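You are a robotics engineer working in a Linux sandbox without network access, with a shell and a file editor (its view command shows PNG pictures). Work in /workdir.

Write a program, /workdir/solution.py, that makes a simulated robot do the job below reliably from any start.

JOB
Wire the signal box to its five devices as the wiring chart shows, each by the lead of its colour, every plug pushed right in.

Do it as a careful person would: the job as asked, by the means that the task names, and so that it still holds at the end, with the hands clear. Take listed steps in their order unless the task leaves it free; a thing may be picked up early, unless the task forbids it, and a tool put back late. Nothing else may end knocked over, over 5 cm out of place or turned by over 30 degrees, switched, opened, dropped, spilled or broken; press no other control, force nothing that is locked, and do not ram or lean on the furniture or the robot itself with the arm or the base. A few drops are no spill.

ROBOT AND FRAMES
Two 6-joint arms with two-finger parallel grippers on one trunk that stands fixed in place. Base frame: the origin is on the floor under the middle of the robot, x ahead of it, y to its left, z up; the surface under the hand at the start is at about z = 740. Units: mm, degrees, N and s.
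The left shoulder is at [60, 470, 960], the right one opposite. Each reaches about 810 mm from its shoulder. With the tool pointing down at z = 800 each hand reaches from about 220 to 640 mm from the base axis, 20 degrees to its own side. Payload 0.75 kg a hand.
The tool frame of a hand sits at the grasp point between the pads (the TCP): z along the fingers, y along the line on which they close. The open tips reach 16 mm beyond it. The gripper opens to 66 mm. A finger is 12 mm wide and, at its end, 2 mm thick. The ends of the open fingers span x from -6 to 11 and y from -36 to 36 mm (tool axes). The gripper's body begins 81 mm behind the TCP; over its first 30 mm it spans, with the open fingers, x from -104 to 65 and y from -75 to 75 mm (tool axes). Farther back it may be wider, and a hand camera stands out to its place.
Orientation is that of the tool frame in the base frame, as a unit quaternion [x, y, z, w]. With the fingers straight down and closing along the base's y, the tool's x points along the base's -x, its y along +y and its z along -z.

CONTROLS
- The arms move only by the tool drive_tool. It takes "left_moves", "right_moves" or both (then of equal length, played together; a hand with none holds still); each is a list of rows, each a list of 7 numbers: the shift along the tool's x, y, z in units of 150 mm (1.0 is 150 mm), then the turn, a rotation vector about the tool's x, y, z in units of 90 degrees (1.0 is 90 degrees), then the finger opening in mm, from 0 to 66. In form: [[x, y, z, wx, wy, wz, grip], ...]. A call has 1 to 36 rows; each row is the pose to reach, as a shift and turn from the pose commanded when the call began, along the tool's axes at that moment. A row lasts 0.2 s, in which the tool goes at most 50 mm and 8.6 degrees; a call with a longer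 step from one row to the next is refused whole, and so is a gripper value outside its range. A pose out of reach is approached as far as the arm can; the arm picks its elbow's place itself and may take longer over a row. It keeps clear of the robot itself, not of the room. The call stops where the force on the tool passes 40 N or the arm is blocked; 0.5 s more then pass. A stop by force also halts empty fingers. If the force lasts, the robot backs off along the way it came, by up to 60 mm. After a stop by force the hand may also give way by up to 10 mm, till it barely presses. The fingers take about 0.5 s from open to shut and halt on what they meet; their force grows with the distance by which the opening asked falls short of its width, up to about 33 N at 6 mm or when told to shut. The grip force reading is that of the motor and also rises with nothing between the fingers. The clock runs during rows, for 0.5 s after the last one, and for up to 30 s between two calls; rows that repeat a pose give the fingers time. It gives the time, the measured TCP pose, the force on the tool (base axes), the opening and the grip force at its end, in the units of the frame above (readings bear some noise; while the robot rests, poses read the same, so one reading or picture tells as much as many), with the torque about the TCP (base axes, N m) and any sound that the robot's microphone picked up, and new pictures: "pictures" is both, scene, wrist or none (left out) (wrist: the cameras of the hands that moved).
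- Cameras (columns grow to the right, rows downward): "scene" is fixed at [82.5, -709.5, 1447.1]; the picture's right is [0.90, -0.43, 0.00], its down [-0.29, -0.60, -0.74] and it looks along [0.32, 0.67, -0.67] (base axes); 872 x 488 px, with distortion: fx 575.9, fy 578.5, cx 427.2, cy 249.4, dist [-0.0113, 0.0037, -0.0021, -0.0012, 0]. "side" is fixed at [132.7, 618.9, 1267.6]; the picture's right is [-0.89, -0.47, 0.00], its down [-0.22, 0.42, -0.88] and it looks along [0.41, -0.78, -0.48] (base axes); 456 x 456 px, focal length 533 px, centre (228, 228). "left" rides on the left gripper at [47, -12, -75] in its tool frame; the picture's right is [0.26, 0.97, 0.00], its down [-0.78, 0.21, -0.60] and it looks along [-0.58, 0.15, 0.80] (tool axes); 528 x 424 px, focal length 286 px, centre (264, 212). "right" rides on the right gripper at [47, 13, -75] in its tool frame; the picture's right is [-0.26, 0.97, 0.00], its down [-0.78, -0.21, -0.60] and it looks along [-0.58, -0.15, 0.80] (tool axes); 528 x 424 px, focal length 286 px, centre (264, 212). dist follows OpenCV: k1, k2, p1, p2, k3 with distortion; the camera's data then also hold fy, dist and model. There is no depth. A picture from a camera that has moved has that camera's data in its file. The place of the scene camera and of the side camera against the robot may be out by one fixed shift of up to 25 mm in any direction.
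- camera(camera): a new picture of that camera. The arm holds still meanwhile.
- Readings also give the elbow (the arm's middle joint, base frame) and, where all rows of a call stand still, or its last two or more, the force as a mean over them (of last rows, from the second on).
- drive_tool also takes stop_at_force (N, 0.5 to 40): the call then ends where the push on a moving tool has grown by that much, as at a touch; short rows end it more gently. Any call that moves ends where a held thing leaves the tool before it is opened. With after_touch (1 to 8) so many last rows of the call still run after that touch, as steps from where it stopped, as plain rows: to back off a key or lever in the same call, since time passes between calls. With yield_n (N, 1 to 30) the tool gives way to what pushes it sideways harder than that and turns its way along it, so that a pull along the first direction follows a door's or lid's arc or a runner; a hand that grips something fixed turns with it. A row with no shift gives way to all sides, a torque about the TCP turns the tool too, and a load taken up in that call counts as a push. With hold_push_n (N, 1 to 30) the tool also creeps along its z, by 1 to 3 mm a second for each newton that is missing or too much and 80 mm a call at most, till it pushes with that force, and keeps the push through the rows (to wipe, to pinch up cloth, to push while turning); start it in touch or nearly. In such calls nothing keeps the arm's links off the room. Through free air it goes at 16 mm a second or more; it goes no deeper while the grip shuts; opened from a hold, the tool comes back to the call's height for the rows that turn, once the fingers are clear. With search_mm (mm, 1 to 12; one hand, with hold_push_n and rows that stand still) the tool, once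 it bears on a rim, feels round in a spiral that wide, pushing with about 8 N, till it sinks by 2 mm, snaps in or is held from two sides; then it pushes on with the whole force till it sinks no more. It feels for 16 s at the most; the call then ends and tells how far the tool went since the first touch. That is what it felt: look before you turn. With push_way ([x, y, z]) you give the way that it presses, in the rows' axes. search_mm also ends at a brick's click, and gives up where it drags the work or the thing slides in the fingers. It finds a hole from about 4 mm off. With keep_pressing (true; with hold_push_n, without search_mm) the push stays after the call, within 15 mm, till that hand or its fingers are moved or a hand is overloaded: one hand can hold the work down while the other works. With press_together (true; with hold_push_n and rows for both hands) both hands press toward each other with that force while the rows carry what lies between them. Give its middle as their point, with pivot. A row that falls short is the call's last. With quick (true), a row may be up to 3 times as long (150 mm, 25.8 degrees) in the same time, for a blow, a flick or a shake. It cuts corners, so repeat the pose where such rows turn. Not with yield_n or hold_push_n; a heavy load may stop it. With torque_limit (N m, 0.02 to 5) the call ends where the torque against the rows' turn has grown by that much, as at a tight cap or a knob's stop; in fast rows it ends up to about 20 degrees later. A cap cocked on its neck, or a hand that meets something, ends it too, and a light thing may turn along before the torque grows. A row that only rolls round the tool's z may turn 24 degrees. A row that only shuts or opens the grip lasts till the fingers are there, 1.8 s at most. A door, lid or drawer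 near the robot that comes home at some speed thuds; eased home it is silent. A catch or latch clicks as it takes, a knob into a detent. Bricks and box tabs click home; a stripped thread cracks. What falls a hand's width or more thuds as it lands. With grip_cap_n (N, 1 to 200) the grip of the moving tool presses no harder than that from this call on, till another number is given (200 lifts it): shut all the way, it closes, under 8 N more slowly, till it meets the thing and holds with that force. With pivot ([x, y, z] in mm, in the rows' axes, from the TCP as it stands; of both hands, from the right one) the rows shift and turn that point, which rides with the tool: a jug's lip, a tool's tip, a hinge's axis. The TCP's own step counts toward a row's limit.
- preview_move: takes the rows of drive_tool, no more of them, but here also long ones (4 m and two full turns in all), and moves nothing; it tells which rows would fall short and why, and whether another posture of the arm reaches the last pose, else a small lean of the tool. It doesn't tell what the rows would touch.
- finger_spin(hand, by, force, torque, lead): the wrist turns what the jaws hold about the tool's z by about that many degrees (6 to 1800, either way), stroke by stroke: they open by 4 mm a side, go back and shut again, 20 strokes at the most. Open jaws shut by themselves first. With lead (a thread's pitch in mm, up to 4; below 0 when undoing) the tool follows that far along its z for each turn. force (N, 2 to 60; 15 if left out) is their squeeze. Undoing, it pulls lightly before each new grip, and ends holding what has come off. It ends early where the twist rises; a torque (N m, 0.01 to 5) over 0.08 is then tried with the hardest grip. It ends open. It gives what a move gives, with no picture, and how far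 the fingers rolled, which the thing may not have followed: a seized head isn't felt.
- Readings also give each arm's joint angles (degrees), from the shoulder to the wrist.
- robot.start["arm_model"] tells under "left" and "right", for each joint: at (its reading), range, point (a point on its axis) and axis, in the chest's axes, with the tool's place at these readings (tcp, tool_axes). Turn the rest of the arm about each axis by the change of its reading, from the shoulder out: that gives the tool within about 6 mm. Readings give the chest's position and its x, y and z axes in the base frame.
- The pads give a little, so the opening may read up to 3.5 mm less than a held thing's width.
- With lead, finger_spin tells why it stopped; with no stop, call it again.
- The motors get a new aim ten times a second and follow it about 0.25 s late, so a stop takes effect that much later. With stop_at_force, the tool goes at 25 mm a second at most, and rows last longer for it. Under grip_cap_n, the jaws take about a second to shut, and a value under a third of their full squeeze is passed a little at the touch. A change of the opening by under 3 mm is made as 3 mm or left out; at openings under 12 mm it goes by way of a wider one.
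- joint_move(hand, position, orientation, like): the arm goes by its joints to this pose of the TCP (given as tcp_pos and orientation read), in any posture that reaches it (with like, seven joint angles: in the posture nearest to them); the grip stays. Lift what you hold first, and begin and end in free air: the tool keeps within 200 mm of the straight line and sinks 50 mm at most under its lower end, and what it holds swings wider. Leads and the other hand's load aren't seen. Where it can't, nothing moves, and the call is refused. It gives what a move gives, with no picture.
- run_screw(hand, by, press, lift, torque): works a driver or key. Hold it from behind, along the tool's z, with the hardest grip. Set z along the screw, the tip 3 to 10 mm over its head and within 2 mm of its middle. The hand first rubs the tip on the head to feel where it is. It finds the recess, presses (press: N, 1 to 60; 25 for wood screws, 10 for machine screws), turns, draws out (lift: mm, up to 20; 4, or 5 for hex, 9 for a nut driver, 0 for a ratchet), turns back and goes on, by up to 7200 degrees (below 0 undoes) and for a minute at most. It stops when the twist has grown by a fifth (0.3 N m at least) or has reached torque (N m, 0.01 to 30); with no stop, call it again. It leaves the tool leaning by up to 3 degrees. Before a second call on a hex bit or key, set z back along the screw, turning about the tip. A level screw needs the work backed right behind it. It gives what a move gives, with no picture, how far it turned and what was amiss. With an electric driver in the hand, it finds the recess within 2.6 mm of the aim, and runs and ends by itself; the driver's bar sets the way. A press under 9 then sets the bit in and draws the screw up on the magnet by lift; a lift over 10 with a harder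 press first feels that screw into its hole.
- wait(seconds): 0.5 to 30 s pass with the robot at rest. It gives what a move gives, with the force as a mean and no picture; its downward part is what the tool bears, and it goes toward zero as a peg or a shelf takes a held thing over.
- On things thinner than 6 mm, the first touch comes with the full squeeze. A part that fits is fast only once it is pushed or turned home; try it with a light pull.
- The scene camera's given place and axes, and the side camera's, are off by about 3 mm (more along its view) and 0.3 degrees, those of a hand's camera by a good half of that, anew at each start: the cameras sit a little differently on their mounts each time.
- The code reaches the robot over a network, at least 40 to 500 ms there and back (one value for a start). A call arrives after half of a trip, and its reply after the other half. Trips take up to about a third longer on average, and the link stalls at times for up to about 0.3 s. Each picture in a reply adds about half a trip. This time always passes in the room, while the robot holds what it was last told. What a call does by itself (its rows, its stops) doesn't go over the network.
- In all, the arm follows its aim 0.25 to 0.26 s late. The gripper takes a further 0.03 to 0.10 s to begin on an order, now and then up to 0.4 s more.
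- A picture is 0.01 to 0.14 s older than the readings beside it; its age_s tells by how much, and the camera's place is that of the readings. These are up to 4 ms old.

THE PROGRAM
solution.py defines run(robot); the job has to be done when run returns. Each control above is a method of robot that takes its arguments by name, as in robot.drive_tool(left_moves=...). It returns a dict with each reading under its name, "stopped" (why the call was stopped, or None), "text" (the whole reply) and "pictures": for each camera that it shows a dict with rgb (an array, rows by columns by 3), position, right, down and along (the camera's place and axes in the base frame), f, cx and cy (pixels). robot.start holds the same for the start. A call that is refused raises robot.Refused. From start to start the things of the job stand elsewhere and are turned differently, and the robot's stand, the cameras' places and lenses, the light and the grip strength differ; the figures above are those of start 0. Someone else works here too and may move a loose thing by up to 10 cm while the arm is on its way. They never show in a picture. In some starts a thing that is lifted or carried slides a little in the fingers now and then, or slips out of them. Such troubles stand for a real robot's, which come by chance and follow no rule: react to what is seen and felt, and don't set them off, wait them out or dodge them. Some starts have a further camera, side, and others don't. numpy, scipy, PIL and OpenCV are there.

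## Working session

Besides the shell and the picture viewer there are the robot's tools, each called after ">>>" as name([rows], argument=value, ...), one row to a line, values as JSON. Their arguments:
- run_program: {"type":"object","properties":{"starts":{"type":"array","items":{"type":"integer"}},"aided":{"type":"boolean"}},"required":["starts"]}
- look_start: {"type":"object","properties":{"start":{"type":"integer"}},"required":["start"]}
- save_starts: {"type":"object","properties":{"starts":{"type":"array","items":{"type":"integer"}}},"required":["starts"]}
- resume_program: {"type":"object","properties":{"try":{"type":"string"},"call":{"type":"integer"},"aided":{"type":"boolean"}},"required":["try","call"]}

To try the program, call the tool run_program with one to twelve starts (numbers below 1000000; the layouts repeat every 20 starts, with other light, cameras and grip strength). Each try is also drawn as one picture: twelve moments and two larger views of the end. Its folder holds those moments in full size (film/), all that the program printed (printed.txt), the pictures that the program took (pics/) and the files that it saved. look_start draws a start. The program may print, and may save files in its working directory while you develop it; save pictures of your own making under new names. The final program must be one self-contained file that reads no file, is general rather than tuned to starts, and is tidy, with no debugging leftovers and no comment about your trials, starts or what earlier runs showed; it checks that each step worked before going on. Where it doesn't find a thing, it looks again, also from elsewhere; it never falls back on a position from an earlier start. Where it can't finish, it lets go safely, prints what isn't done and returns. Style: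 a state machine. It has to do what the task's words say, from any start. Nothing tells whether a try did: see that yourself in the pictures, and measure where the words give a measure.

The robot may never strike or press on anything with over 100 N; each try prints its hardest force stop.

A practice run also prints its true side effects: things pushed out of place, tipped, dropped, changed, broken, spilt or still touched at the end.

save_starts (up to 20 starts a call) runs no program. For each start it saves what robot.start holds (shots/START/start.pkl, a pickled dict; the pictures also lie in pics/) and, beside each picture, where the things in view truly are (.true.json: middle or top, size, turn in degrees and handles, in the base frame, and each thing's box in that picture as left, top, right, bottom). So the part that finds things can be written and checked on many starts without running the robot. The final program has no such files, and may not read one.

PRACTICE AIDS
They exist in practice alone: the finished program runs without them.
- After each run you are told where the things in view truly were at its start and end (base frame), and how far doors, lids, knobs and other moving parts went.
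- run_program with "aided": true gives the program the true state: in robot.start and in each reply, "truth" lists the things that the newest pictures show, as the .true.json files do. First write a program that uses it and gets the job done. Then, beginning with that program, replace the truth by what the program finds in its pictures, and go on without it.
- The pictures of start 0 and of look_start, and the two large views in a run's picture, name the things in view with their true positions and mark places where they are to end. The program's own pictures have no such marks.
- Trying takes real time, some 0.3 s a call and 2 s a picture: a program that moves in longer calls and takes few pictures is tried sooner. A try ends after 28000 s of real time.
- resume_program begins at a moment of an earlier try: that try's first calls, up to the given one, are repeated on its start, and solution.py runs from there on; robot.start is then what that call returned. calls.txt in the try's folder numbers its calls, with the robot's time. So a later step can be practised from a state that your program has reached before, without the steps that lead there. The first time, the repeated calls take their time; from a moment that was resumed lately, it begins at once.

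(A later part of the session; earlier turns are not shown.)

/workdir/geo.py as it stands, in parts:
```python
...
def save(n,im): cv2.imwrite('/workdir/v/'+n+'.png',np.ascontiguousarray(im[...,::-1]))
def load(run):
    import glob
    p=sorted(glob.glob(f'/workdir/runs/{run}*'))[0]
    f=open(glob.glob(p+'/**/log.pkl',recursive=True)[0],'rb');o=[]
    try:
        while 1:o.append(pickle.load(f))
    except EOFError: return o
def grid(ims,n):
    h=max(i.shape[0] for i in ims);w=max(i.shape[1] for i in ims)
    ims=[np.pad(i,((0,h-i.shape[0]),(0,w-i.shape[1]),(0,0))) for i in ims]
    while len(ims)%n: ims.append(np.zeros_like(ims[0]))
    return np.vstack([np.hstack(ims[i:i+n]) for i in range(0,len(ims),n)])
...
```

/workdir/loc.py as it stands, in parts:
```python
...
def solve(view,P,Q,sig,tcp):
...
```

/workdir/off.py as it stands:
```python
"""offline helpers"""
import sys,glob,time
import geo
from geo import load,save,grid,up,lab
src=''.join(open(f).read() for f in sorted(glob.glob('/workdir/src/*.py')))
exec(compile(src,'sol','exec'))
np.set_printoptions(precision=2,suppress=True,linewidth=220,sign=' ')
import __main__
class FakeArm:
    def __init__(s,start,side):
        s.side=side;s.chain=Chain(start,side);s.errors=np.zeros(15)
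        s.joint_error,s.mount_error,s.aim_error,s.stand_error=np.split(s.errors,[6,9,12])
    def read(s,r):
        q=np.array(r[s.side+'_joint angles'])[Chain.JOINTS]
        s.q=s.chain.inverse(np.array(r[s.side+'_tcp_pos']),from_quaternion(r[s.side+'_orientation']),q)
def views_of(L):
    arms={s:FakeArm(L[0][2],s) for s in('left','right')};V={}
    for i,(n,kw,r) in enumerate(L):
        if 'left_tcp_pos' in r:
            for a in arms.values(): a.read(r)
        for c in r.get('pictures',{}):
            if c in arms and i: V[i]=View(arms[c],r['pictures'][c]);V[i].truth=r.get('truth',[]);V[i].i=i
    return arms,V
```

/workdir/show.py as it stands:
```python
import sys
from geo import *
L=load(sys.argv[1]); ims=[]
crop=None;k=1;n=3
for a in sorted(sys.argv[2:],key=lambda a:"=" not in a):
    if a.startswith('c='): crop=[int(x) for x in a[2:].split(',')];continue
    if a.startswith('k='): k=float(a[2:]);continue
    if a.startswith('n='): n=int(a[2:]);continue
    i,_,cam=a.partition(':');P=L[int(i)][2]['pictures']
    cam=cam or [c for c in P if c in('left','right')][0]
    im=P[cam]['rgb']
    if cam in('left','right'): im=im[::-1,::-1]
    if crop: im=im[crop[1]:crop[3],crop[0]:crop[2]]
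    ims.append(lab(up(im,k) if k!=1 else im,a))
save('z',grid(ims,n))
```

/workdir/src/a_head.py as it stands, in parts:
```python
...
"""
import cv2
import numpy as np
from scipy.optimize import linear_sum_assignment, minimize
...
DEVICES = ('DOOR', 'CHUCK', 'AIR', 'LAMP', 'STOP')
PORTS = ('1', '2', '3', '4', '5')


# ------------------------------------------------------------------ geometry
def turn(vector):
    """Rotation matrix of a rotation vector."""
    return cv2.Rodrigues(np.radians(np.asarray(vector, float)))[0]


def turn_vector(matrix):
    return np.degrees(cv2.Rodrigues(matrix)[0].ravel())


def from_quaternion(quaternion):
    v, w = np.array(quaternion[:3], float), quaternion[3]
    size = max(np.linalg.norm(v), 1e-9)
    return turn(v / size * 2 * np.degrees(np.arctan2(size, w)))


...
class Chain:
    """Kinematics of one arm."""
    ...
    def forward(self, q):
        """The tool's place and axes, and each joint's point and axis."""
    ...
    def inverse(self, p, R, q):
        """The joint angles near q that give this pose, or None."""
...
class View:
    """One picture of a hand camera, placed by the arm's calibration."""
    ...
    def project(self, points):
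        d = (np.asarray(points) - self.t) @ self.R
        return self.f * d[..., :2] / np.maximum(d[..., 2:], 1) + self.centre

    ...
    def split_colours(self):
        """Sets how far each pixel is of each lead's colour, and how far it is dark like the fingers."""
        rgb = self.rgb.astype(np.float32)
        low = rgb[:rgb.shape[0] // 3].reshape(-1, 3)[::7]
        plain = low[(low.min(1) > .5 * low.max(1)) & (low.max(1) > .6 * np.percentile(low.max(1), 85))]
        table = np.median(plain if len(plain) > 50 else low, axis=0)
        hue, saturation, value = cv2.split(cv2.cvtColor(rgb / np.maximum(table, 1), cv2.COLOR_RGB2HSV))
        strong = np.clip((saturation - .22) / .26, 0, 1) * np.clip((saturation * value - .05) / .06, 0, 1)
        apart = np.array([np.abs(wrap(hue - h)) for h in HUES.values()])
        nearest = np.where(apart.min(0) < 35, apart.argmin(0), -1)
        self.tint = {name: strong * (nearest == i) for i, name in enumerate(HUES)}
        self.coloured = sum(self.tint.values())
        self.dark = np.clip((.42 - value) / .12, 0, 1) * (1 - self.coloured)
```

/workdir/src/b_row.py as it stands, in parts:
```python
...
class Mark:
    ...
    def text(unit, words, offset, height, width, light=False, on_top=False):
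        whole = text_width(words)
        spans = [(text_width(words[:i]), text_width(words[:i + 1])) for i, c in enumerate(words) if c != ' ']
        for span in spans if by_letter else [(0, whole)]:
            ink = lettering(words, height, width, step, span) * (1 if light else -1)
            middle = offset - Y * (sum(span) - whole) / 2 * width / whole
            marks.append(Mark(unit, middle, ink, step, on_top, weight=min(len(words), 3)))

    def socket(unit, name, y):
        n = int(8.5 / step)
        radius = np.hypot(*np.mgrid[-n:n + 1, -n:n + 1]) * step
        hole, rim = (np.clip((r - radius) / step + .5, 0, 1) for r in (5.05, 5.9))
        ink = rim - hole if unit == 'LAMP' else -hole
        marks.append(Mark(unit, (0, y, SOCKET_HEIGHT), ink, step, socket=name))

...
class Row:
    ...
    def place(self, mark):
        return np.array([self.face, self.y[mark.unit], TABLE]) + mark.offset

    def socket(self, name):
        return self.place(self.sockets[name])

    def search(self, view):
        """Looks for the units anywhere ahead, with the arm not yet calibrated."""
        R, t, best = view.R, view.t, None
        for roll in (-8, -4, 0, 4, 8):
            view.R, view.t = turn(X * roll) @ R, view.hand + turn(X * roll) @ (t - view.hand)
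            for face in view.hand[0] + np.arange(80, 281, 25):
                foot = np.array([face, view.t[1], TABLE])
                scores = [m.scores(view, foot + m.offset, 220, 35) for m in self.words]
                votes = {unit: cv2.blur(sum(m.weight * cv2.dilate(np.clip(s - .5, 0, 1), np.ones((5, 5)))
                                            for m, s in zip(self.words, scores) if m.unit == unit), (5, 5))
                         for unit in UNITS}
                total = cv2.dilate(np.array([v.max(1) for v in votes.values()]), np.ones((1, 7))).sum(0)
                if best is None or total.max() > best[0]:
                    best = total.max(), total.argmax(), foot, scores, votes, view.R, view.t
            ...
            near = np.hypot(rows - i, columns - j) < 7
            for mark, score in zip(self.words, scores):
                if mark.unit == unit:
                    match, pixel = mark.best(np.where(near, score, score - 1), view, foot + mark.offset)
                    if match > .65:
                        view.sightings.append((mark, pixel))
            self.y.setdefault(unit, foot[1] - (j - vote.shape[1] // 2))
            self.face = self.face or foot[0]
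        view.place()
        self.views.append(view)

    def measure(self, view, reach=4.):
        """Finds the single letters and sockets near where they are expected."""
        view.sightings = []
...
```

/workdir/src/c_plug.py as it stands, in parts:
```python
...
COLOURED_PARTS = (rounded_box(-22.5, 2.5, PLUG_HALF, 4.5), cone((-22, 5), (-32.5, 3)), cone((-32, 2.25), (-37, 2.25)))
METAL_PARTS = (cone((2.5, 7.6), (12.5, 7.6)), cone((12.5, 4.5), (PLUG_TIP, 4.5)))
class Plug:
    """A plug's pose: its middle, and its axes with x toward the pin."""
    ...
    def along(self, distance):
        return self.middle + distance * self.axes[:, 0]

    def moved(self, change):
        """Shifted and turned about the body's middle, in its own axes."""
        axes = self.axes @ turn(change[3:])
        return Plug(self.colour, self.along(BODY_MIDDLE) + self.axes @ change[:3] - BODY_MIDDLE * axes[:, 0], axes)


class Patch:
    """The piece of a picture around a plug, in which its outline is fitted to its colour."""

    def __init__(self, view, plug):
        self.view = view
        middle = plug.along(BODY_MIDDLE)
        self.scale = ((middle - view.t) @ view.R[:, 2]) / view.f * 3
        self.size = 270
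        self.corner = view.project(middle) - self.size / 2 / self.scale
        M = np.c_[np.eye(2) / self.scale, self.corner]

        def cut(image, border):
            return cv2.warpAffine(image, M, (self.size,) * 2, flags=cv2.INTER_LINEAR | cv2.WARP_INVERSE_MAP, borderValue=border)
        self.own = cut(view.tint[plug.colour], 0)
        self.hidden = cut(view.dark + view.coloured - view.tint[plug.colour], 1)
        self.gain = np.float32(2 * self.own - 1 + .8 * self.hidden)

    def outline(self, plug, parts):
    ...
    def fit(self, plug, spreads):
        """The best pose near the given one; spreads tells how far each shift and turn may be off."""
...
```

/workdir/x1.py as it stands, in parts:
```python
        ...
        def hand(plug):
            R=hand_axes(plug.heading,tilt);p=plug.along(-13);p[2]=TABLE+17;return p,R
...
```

```bash
cd /workdir && cat > h2.py <<'E'
from off import *
import pickle
H=pickle.load(open('/tmp/held.pkl','rb'));ims=[]
for v,c,g,t,face in [H[k] for k in(0,1,3,5,7,12,13,16)]:
    T=Plug(c,np.array(t['centre'])+[face-545,0,0],turn(Z*(t['yaw']+90))@turn(-Y*(t['tilt']-90)))
    P=Patch(v,T);f=P.fit(T,(3,1,3,0,4,1));k=2
    M=np.c_[np.eye(2)/P.scale/k,P.corner];im=cv2.warpAffine(v.rgb,M,(270*k,270*k),flags=cv2.INTER_CUBIC|cv2.WARP_INVERSE_MAP)
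    im=np.uint8(255*(im/255.)**.6)
    for pl,col in((f,(255,255,255)),):
      for part in COLOURED_PARTS+METAL_PARTS:
        px=(v.project(pl.middle+part@pl.axes.T)-P.corner)*P.scale*k;cv2.polylines(im,[cv2.convexHull(np.int32(px*16))],True,col,1,cv2.LINE_AA,4)
    ims.append(im[::-1,::-1][90:480,110:430])
save('z',grid(ims,4))
E
python h2.py
```

```text
(no output)
```

View /workdir/v/z.png

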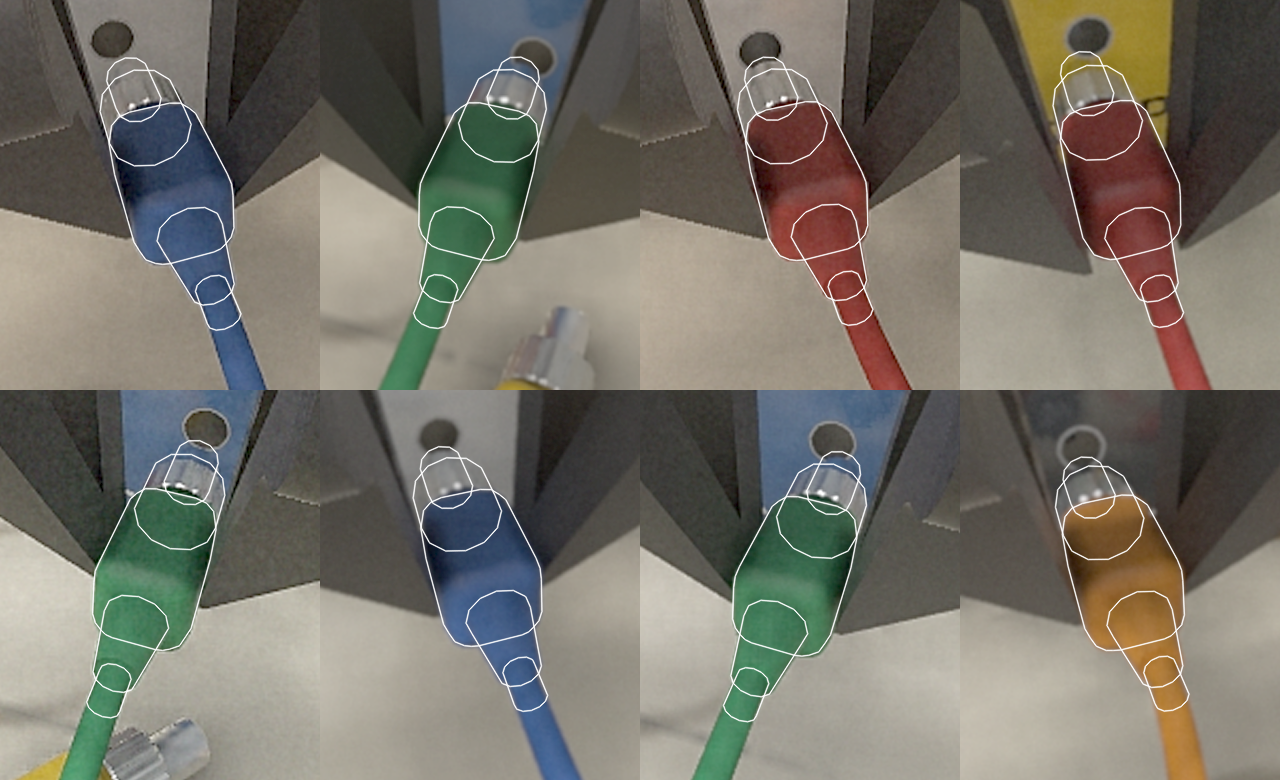

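```bash
cd /workdir && cat > h3.py <<'E'
from off import *
import pickle,off
H=pickle.load(open('/tmp/held.pkl','rb'))
def linear(P,v,c,plug):
    # colour share by linear unmixing against the nearby plug colour
    rgb=v.rgb.astype(np.float32);M=np.c_[np.eye(2)/P.scale,P.corner]
    low=rgb[:rgb.shape[0]//3].reshape(-1,3)[::7];plain=low[(low.min(1)>.5*low.max(1))&(low.max(1)>.6*np.percentile(low.max(1),85))];table=np.median(plain,0)
    im=cv2.warpAffine(rgb/table,M,(270,270),flags=cv2.INTER_LINEAR|cv2.WARP_INVERSE_MAP)
    chroma=im.max(2)-im.min(2);core=cv2.erode(P.own,np.ones((9,9)))
    level=cv2.GaussianBlur(chroma*core,(0,0),4)/np.maximum(cv2.GaussianBlur(core,(0,0),4),1e-4)
    own=np.minimum(np.clip(chroma/np.maximum(level,.02),0,1),np.clip(P.own*4,0,1));return np.float32(own)
def test(name,spreads,hid=.8,lin=False,parts=None):
    E=[];keep=off.COLOURED_PARTS
    if parts: off.COLOURED_PARTS=parts
    for v,c,g,t,face in H:
        T=Plug(c,np.array(t['centre'])+[face-545,0,0],turn(Z*(t['yaw']+90))@turn(-Y*(t['tilt']-90)))
        G=Plug(c,g,np.eye(3));P=Patch(v,G)
        own=linear(P,v,c,G) if lin else P.own
        P.gain=np.float32(2*own-1+hid*P.hidden);f=P.fit(G,spreads) if spreads else G
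        E.append(np.r_[f.along(22.5)-T.along(22.5),f.along(-10)-T.along(-10),turn_vector(f.axes@T.axes.T)[1:]])
    off.COLOURED_PARTS=keep;E=np.array(E);print('%-22s'%name,'tip,body,pitch,yaw mean',E.mean(0),'sd',E.std(0));return E
test('prior',None)
test('old',(3,1,3,0,4,1))
test('hid0',(3,1,3,0,4,1),0)
test('lin hid0',(3,1,3,0,4,1),0,True)
test('pitch fixed',(3,1,3,0,0,1))
test('pitch fixed hid0',(3,1,3,0,0,1),0)
test('pitch fixed lin',(3,1,3,0,0,1),0,True)
test('z,pitch fixed',(3,1,0,0,0,1),0)
test('nostub lin',(3,1,3,0,4,1),0,True,COLOURED_PARTS[:2])
E
python h3.py
```

```text
prior                  tip,body,pitch,yaw mean [-0.68 -0.76 -0.94 -0.7  -0.86 -0.44  0.88  0.18] sd [ 1.39  1.05  1.11  1.4   0.78  0.54  1.32  1.15]
old                    tip,body,pitch,yaw mean [-0.55 -0.29  1.82 -0.53 -0.36  0.72 -1.95  0.11] sd [ 1.15  0.78  1.04  1.17  0.46  0.89  1.68  0.94]
hid0                   tip,body,pitch,yaw mean [-0.29 -0.27  1.45 -0.27 -0.34  0.44 -1.78  0.12] sd [ 1.2   0.82  0.98  1.22  0.54  0.99  1.63  0.9 ]
lin hid0               tip,body,pitch,yaw mean [ 0.06 -0.22  1.01  0.08 -0.34  0.13 -1.55  0.22] sd [ 0.97  0.77  0.93  0.99  0.5   0.83  1.49  0.93]
pitch fixed            tip,body,pitch,yaw mean [-1.04 -0.28  0.7  -1.06 -0.23  1.2   0.88 -0.08] sd [ 1.15  0.79  0.82  1.16  0.45  0.82  1.32  0.95]
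pitch fixed hid0       tip,body,pitch,yaw mean [-0.71 -0.25  0.31 -0.72 -0.25  0.81  0.88  0.  ] sd [ 1.23  0.87  0.9   1.24  0.51  0.98  1.32  0.94]
pitch fixed lin        tip,body,pitch,yaw mean [-0.12 -0.23 -0.18 -0.14 -0.27  0.32  0.88  0.06] sd [ 0.86  0.78  0.86  0.87  0.48  0.76  1.32  0.9 ]
z,pitch fixed          tip,body,pitch,yaw mean [ 0.41 -0.47 -0.94  0.4  -0.46 -0.44  0.88 -0.01] sd [ 0.73  0.9   1.11  0.74  0.59  0.54  1.32  0.84]
nostub lin             tip,body,pitch,yaw mean [ 0.23 -0.21  0.75  0.24 -0.35  0.01 -1.31  0.24] sd [ 0.86  0.86  0.77  0.87  0.53  0.77  1.12  1.01]
```

```bash
cd /workdir && sed -i '/^test(/d' h3.py && cat >> h3.py <<'E'
if __name__=='__main__':
  NS=COLOURED_PARTS[:2]
  for sp in((3,2,3,0,4,4),(3,2,1,0,2,4),(3,2,.6,0,1.5,4),(3,2,3,4,4,4),(3,2,1,0,8,8)):
    E=test('%s'%(sp,),sp,0,True,NS)
    if sp==(3,2,1,0,2,4): print(E)
  test('stub',(3,2,1,0,2,4),0,True)
E
python h3.py
```

```text
(3, 2, 3, 0, 4, 4)     tip,body,pitch,yaw mean [ 0.01  0.13  0.81  0.01 -0.2   0.19 -1.09  0.58] sd [ 0.8   0.67  0.75  0.81  0.54  0.62  1.15  0.55]
(3, 2, 1, 0, 2, 4)     tip,body,pitch,yaw mean [ 0.27 -0.06 -0.12  0.26 -0.29 -0.11  0.02  0.41] sd [ 0.67  0.79  0.83  0.67  0.57  0.51  1.03  0.67]
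[[-0.97 -1.19  1.24 -0.98 -1.33  0.57 -1.18  0.24]
 [ 0.55 -0.34 -0.09  0.55 -0.33 -0.05  0.07 -0.03]
 [-0.18 -1.94 -1.59 -0.26 -1.12 -0.4   2.1  -1.46]
 [ 0.26 -0.94  0.26  0.26 -1.06 -0.28 -0.96  0.2 ]
 [-1.22 -0.59  1.13 -1.22 -1.02  1.02 -0.19  0.76]
 [ 1.2   0.21 -0.01  1.19 -0.   -0.82 -1.43  0.36]
 [ 0.34 -0.1  -0.68  0.33 -0.71 -0.08  1.06  1.07]
 [ 0.16  0.57  1.17  0.16  0.6   0.66 -0.9  -0.06]
 [ 0.06 -0.28 -1.55  0.03 -0.23 -0.68  1.52 -0.09]
 [ 0.3   0.55 -0.33  0.29  0.09 -0.18  0.27  0.8 ]
 [ 0.46  1.24  0.07  0.47  0.54  0.61  0.94  1.23]
 [ 0.16  0.01 -0.08  0.16 -0.39 -0.25 -0.3   0.71]
 [ 1.65  0.08  0.3   1.66 -0.15 -0.14 -0.77  0.41]
 [ 0.01  1.14 -0.3  -0.01  0.4  -0.53 -0.41  1.31]
 [ 0.37  0.53 -0.47  0.35  0.03 -0.35  0.21  0.88]
 [ 1.05 -0.38 -1.38  1.03 -0.15 -0.6   1.38 -0.4 ]
 [ 0.46  0.45  0.23  0.47 -0.09 -0.37 -1.05  0.95]]
(3, 2, 0.6, 0, 1.5, 4) tip,body,pitch,yaw mean [ 0.41 -0.16 -0.45  0.39 -0.32 -0.25  0.36  0.28] sd [ 0.7   0.7   0.95  0.71  0.54  0.51  1.19  0.55]
(3, 2, 3, 4, 4, 4)     tip,body,pitch,yaw mean [-0.03  0.08  0.8  -0.02 -0.21  0.27 -0.95  0.52] sd [ 0.82  0.68  0.79  0.83  0.54  0.64  0.98  0.58]
(3, 2, 1, 0, 8, 8)     tip,body,pitch,yaw mean [ 0.41  0.22  1.66  0.52 -0.31 -0.3  -3.46  0.94] sd [ 0.69  0.69  1.05  0.69  0.54  0.49  1.62  0.77]
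stub                   tip,body,pitch,yaw mean [ 0.2  -0.11  0.01  0.19 -0.27 -0.01 -0.04  0.28] sd [ 0.66  0.72  0.79  0.67  0.53  0.44  1.07  0.56]
```

```bash
cd /workdir && mkdir -p old && cp -r src old/src_ctx2 && cat > src/e_arm.py <<'E'
# ------------------------------------------------------------------ the arms

class Trouble(Exception):
    """A step did not work."""


class Arm:
    """One arm, moved by its true pose. Its joints are springs with friction, so the order has to lead them."""
    STIFFNESS = np.array([3, 4.6, 5, 1.2, 2.6, .3])     # N m for each degree of lead
    SLACK = np.array([.15, 1.2, .45, 0, 0, 0])          # the lead that friction takes up

    def __init__(self, robot, side):
        self.robot, self.side, self.chain = robot, side, Chain(robot.start, side)
        self.errors = np.zeros(15)
        self.joint_error, self.mount_error, self.aim_error, self.stand_error = np.split(self.errors, [6, 9, 12])
        self.sag, self.way = np.array([0, -.5, 0, 0, 0, 0]), np.zeros(6)
        self.opening = WIDE
        self.read(robot.start)
        self.order = self.chain.forward(self.q)[:2]

    def read(self, reply):
        side = self.side
        angles = np.array(reply[side + '_joint angles'])[Chain.JOINTS]
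        q = self.chain.inverse(np.array(reply[side + '_tcp_pos']), from_quaternion(reply[side + '_orientation']), angles)
        self.q = angles if q is None or np.abs(q - angles).max() > 3 else q
        self.force, self.width = np.array(reply[side + '_ft_force']), reply[side + '_gripper_width']
        self.text = reply.get('text', '')

    def heard(self, sound):
        return any(line.startswith('heard') and sound in line for line in self.text.split('\n'))

    def pose(self):
        p, R = self.chain.forward(self.q + self.joint_error)[:2]
        return p + self.stand_error, R

    def joints_for(self, p, R, near):
        q = self.chain.inverse(p - self.stand_error, R, near + self.joint_error)
        return None if q is None else q - self.joint_error

    def reaches(self, p, R):
        """Whether it has this pose with elbow and wrist well bent."""
        wrist = p - 200 * R[:, 2] - self.chain.points[1]
        if np.linalg.norm(wrist) > 606:
            return False
        waist, heading = np.degrees([np.arctan2(wrist[1], wrist[0]), np.arctan2(-R[0, 1], R[1, 1])]) * self.chain.axes[0, 2]
        q = self.joints_for(p, R, np.array([waist, 30, 90, 0, 50, waist - heading]))
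        return bool(q is not None and q[2] > 33 and q[4] > 10 and abs(q[3]) < 80
                    and (q > self.chain.range[:, 0] + 4).all() and (q < self.chain.range[:, 1] - 4).all())

    def drive(self, poses, picture=False):
        """Plays orders, given as poses are read; returns a view if a picture is asked for."""
        p0, R0 = self.order
        rows = [np.r_[R0.T @ (p - p0) / 150, turn_vector(R0.T @ R) / 90, self.opening].tolist() for p, R in poses]
        reply = self.robot.drive_tool(pictures='wrist' if picture else 'none', **{self.side + '_moves': rows})
        self.read(reply)
        self.order = poses[-1]
        if reply['stopped']:
            self.order = self.chain.forward(self.q)[:2]
            raise Trouble('the %s arm was %s' % (self.side, reply['stopped']))
        return View(self, reply['pictures'][self.side]) if picture else None

    def grip(self, opening):
        """Sets the fingers and waits until they rest."""
        self.opening, start = opening, self.width
        for _ in range(4):
            before = self.width
            self.drive([self.order] * 2)
            if abs(self.width - opening) < 2 or abs(self.width - before) < .4 < abs(self.width - start):
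                break

    def move(self, p, R, press=None, step=35., picture=False):
        """Goes straight to a true pose; press is a force that the hand is to exert there, and its point."""
        before, (p0, R0) = self.q, self.pose()
        goal = self.joints_for(p, R, before)
        if goal is None:
            raise Trouble('a place is out of reach')
        at, _, points, axes = self.chain.forward(goal)
        J = np.radians(np.cross(axes, at - points)).T
        ending = np.linalg.lstsq(np.r_[J, axes.T], np.r_[p - p0, turn_vector(R @ R0.T)], rcond=1e-3)[0]
        self.way = np.where(np.abs(ending) > .04, np.sign(ending), self.way)
        lead = self.sag + self.SLACK * self.way
        if press:
            force, point = press
            lead = lead + np.cross(axes, at + point - p - points) @ force / 1000 / self.STIFFNESS
        view = self.glide(before + lead, goal + lead, step, picture)
        if not press:
            went = ((self.q - before) * self.way > .1)[:3]
            self.sag[:3] += .7 * went * np.clip(np.linalg.solve(J[:, :3], p - self.pose()[0]), -.8, .8)
        return view

    def glide(self, first, last, step, picture):
        """Orders a straight line between the poses of two sets of joint angles."""
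        poses, (p0, R0) = [], self.order
        for (p, R), stride in ((self.chain.forward(first)[:2], 45.), (self.chain.forward(last)[:2], step)):
            spin = turn_vector(R @ R0.T)
            n = int(max(min(np.linalg.norm(p - p0) / stride, 28), np.linalg.norm(spin) / 8)) + 1
            poses += [(p0 + s * (p - p0), turn(s * spin) @ R0) for s in np.arange(1, n + 1) / n]
            p0, R0 = p, R
        return self.drive(poses + poses[-1:] * (1 + picture), picture)

    def relax(self):
        """Stops pressing and leaves every joint in the middle of its slack."""
        self.way = np.zeros(6)
        self.glide(self.q + self.sag, self.q + self.sag, 45., False)

    def back_off(self, distance, picture=False):
        """Draws the fingers back along their own direction."""
        p, R = self.pose()
        return self.move(p - distance * R[:, 2], R, step=20., picture=picture)


E
python - <<'E'
import re
s=open('src/a_head.py').read()
s=s.replace("PORTS = ('1', '2', '3', '4', '5')\n","PORTS = ('1', '2', '3', '4', '5')\nWIDE, NARROW, SHUT = 66.0, 26.0, 0.0     # finger openings\n")
s=s.replace("        self.coloured = sum(self.tint.values())\n","        self.coloured, self.chroma = sum(self.tint.values()), saturation * value\n")
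s=s.replace("import cv2\n","from collections import Counter\n\nimport cv2\n")
open('src/a_head.py','w').write(s)
s=open('src/c_plug.py').read()
s=s.replace("""    def __init__(self, view, plug):
        self.view = view""","""    def __init__(self, view, plug, covered=.8):
        self.view = view""")
s=s.replace("""        self.gain = np.float32(2 * self.own - 1 + .8 * self.hidden)
""","""        chroma, core = cut(view.chroma, 0), cv2.erode(self.own, np.ones((9, 9)))
        full = cv2.GaussianBlur(chroma * core, (0, 0), 4) / np.maximum(cv2.GaussianBlur(core, (0, 0), 4), 1e-4)
        share = np.minimum(chroma / np.maximum(full, .02), 4 * self.own).clip(0, 1)
        self.gain = np.float32(2 * share - 1 + covered * self.hidden)
""")
s=s.replace('''in which its outline is fitted to its colour."""''','''in which its outline is fitted to its colour.

    covered tells how far fingers and other leads may be taken to lie before the plug.
    """''')
s=s.replace("""    def moved(self, change):""","""    def within(self, p, R):
        \"\"\"As seen from a frame.\"\"\"
        return Plug(self.colour, R.T @ (self.middle - p), R.T @ self.axes)

    def carried(self, p, R):
        \"\"\"Where it is when the frame that it is given in has this pose.\"\"\"
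        return Plug(self.colour, p + R @ self.middle, R @ self.axes)

    def moved(self, change):""")
open('src/c_plug.py','w').write(s)
s=open('src/b_row.py').read()
s=s.replace('''    def search(self, view):
        """Looks for the units anywhere ahead, with the arm not yet calibrated."""
        R, t, best = view.R, view.t, None
        for roll in (-8, -4, 0, 4, 8):
            view.R, view.t = turn(X * roll) @ R, view.hand + turn(X * roll) @ (t - view.hand)
            for face in view.hand[0] + np.arange(80, 281, 25):''','''    def socket_seen(self, name, view):
        """The socket's place as this view alone shows it."""
        for mark, pixel in view.sightings:
            if mark.socket == name:
                ray = view.R @ np.r_[pixel - view.centre, view.f]
                return view.t + ray * (self.face - view.t[0]) / ray[0]
        return self.socket(name)

    def search(self, view, calibrated=False):
        """Looks for the units anywhere ahead."""
        R, t, best = view.R, view.t, None
        for roll in [0] if calibrated else (-8, -4, 0, 4, 8):
            view.R, view.t = turn(X * roll) @ R, view.hand + turn(X * roll) @ (t - view.hand)
            for face in [self.face] if calibrated else view.hand[0] + np.arange(80, 281, 25):''')
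s=s.replace("""        view.place()
        self.views.append(view)

    def measure""","""        view.place()
        if view not in self.views:
            self.views.append(view)

    def measure""")
open('src/b_row.py','w').write(s)
E
python show.py 009_start0 2 3 4 5 7 8 9 11 n=4 k=0.7
```

```text
(no output)
```

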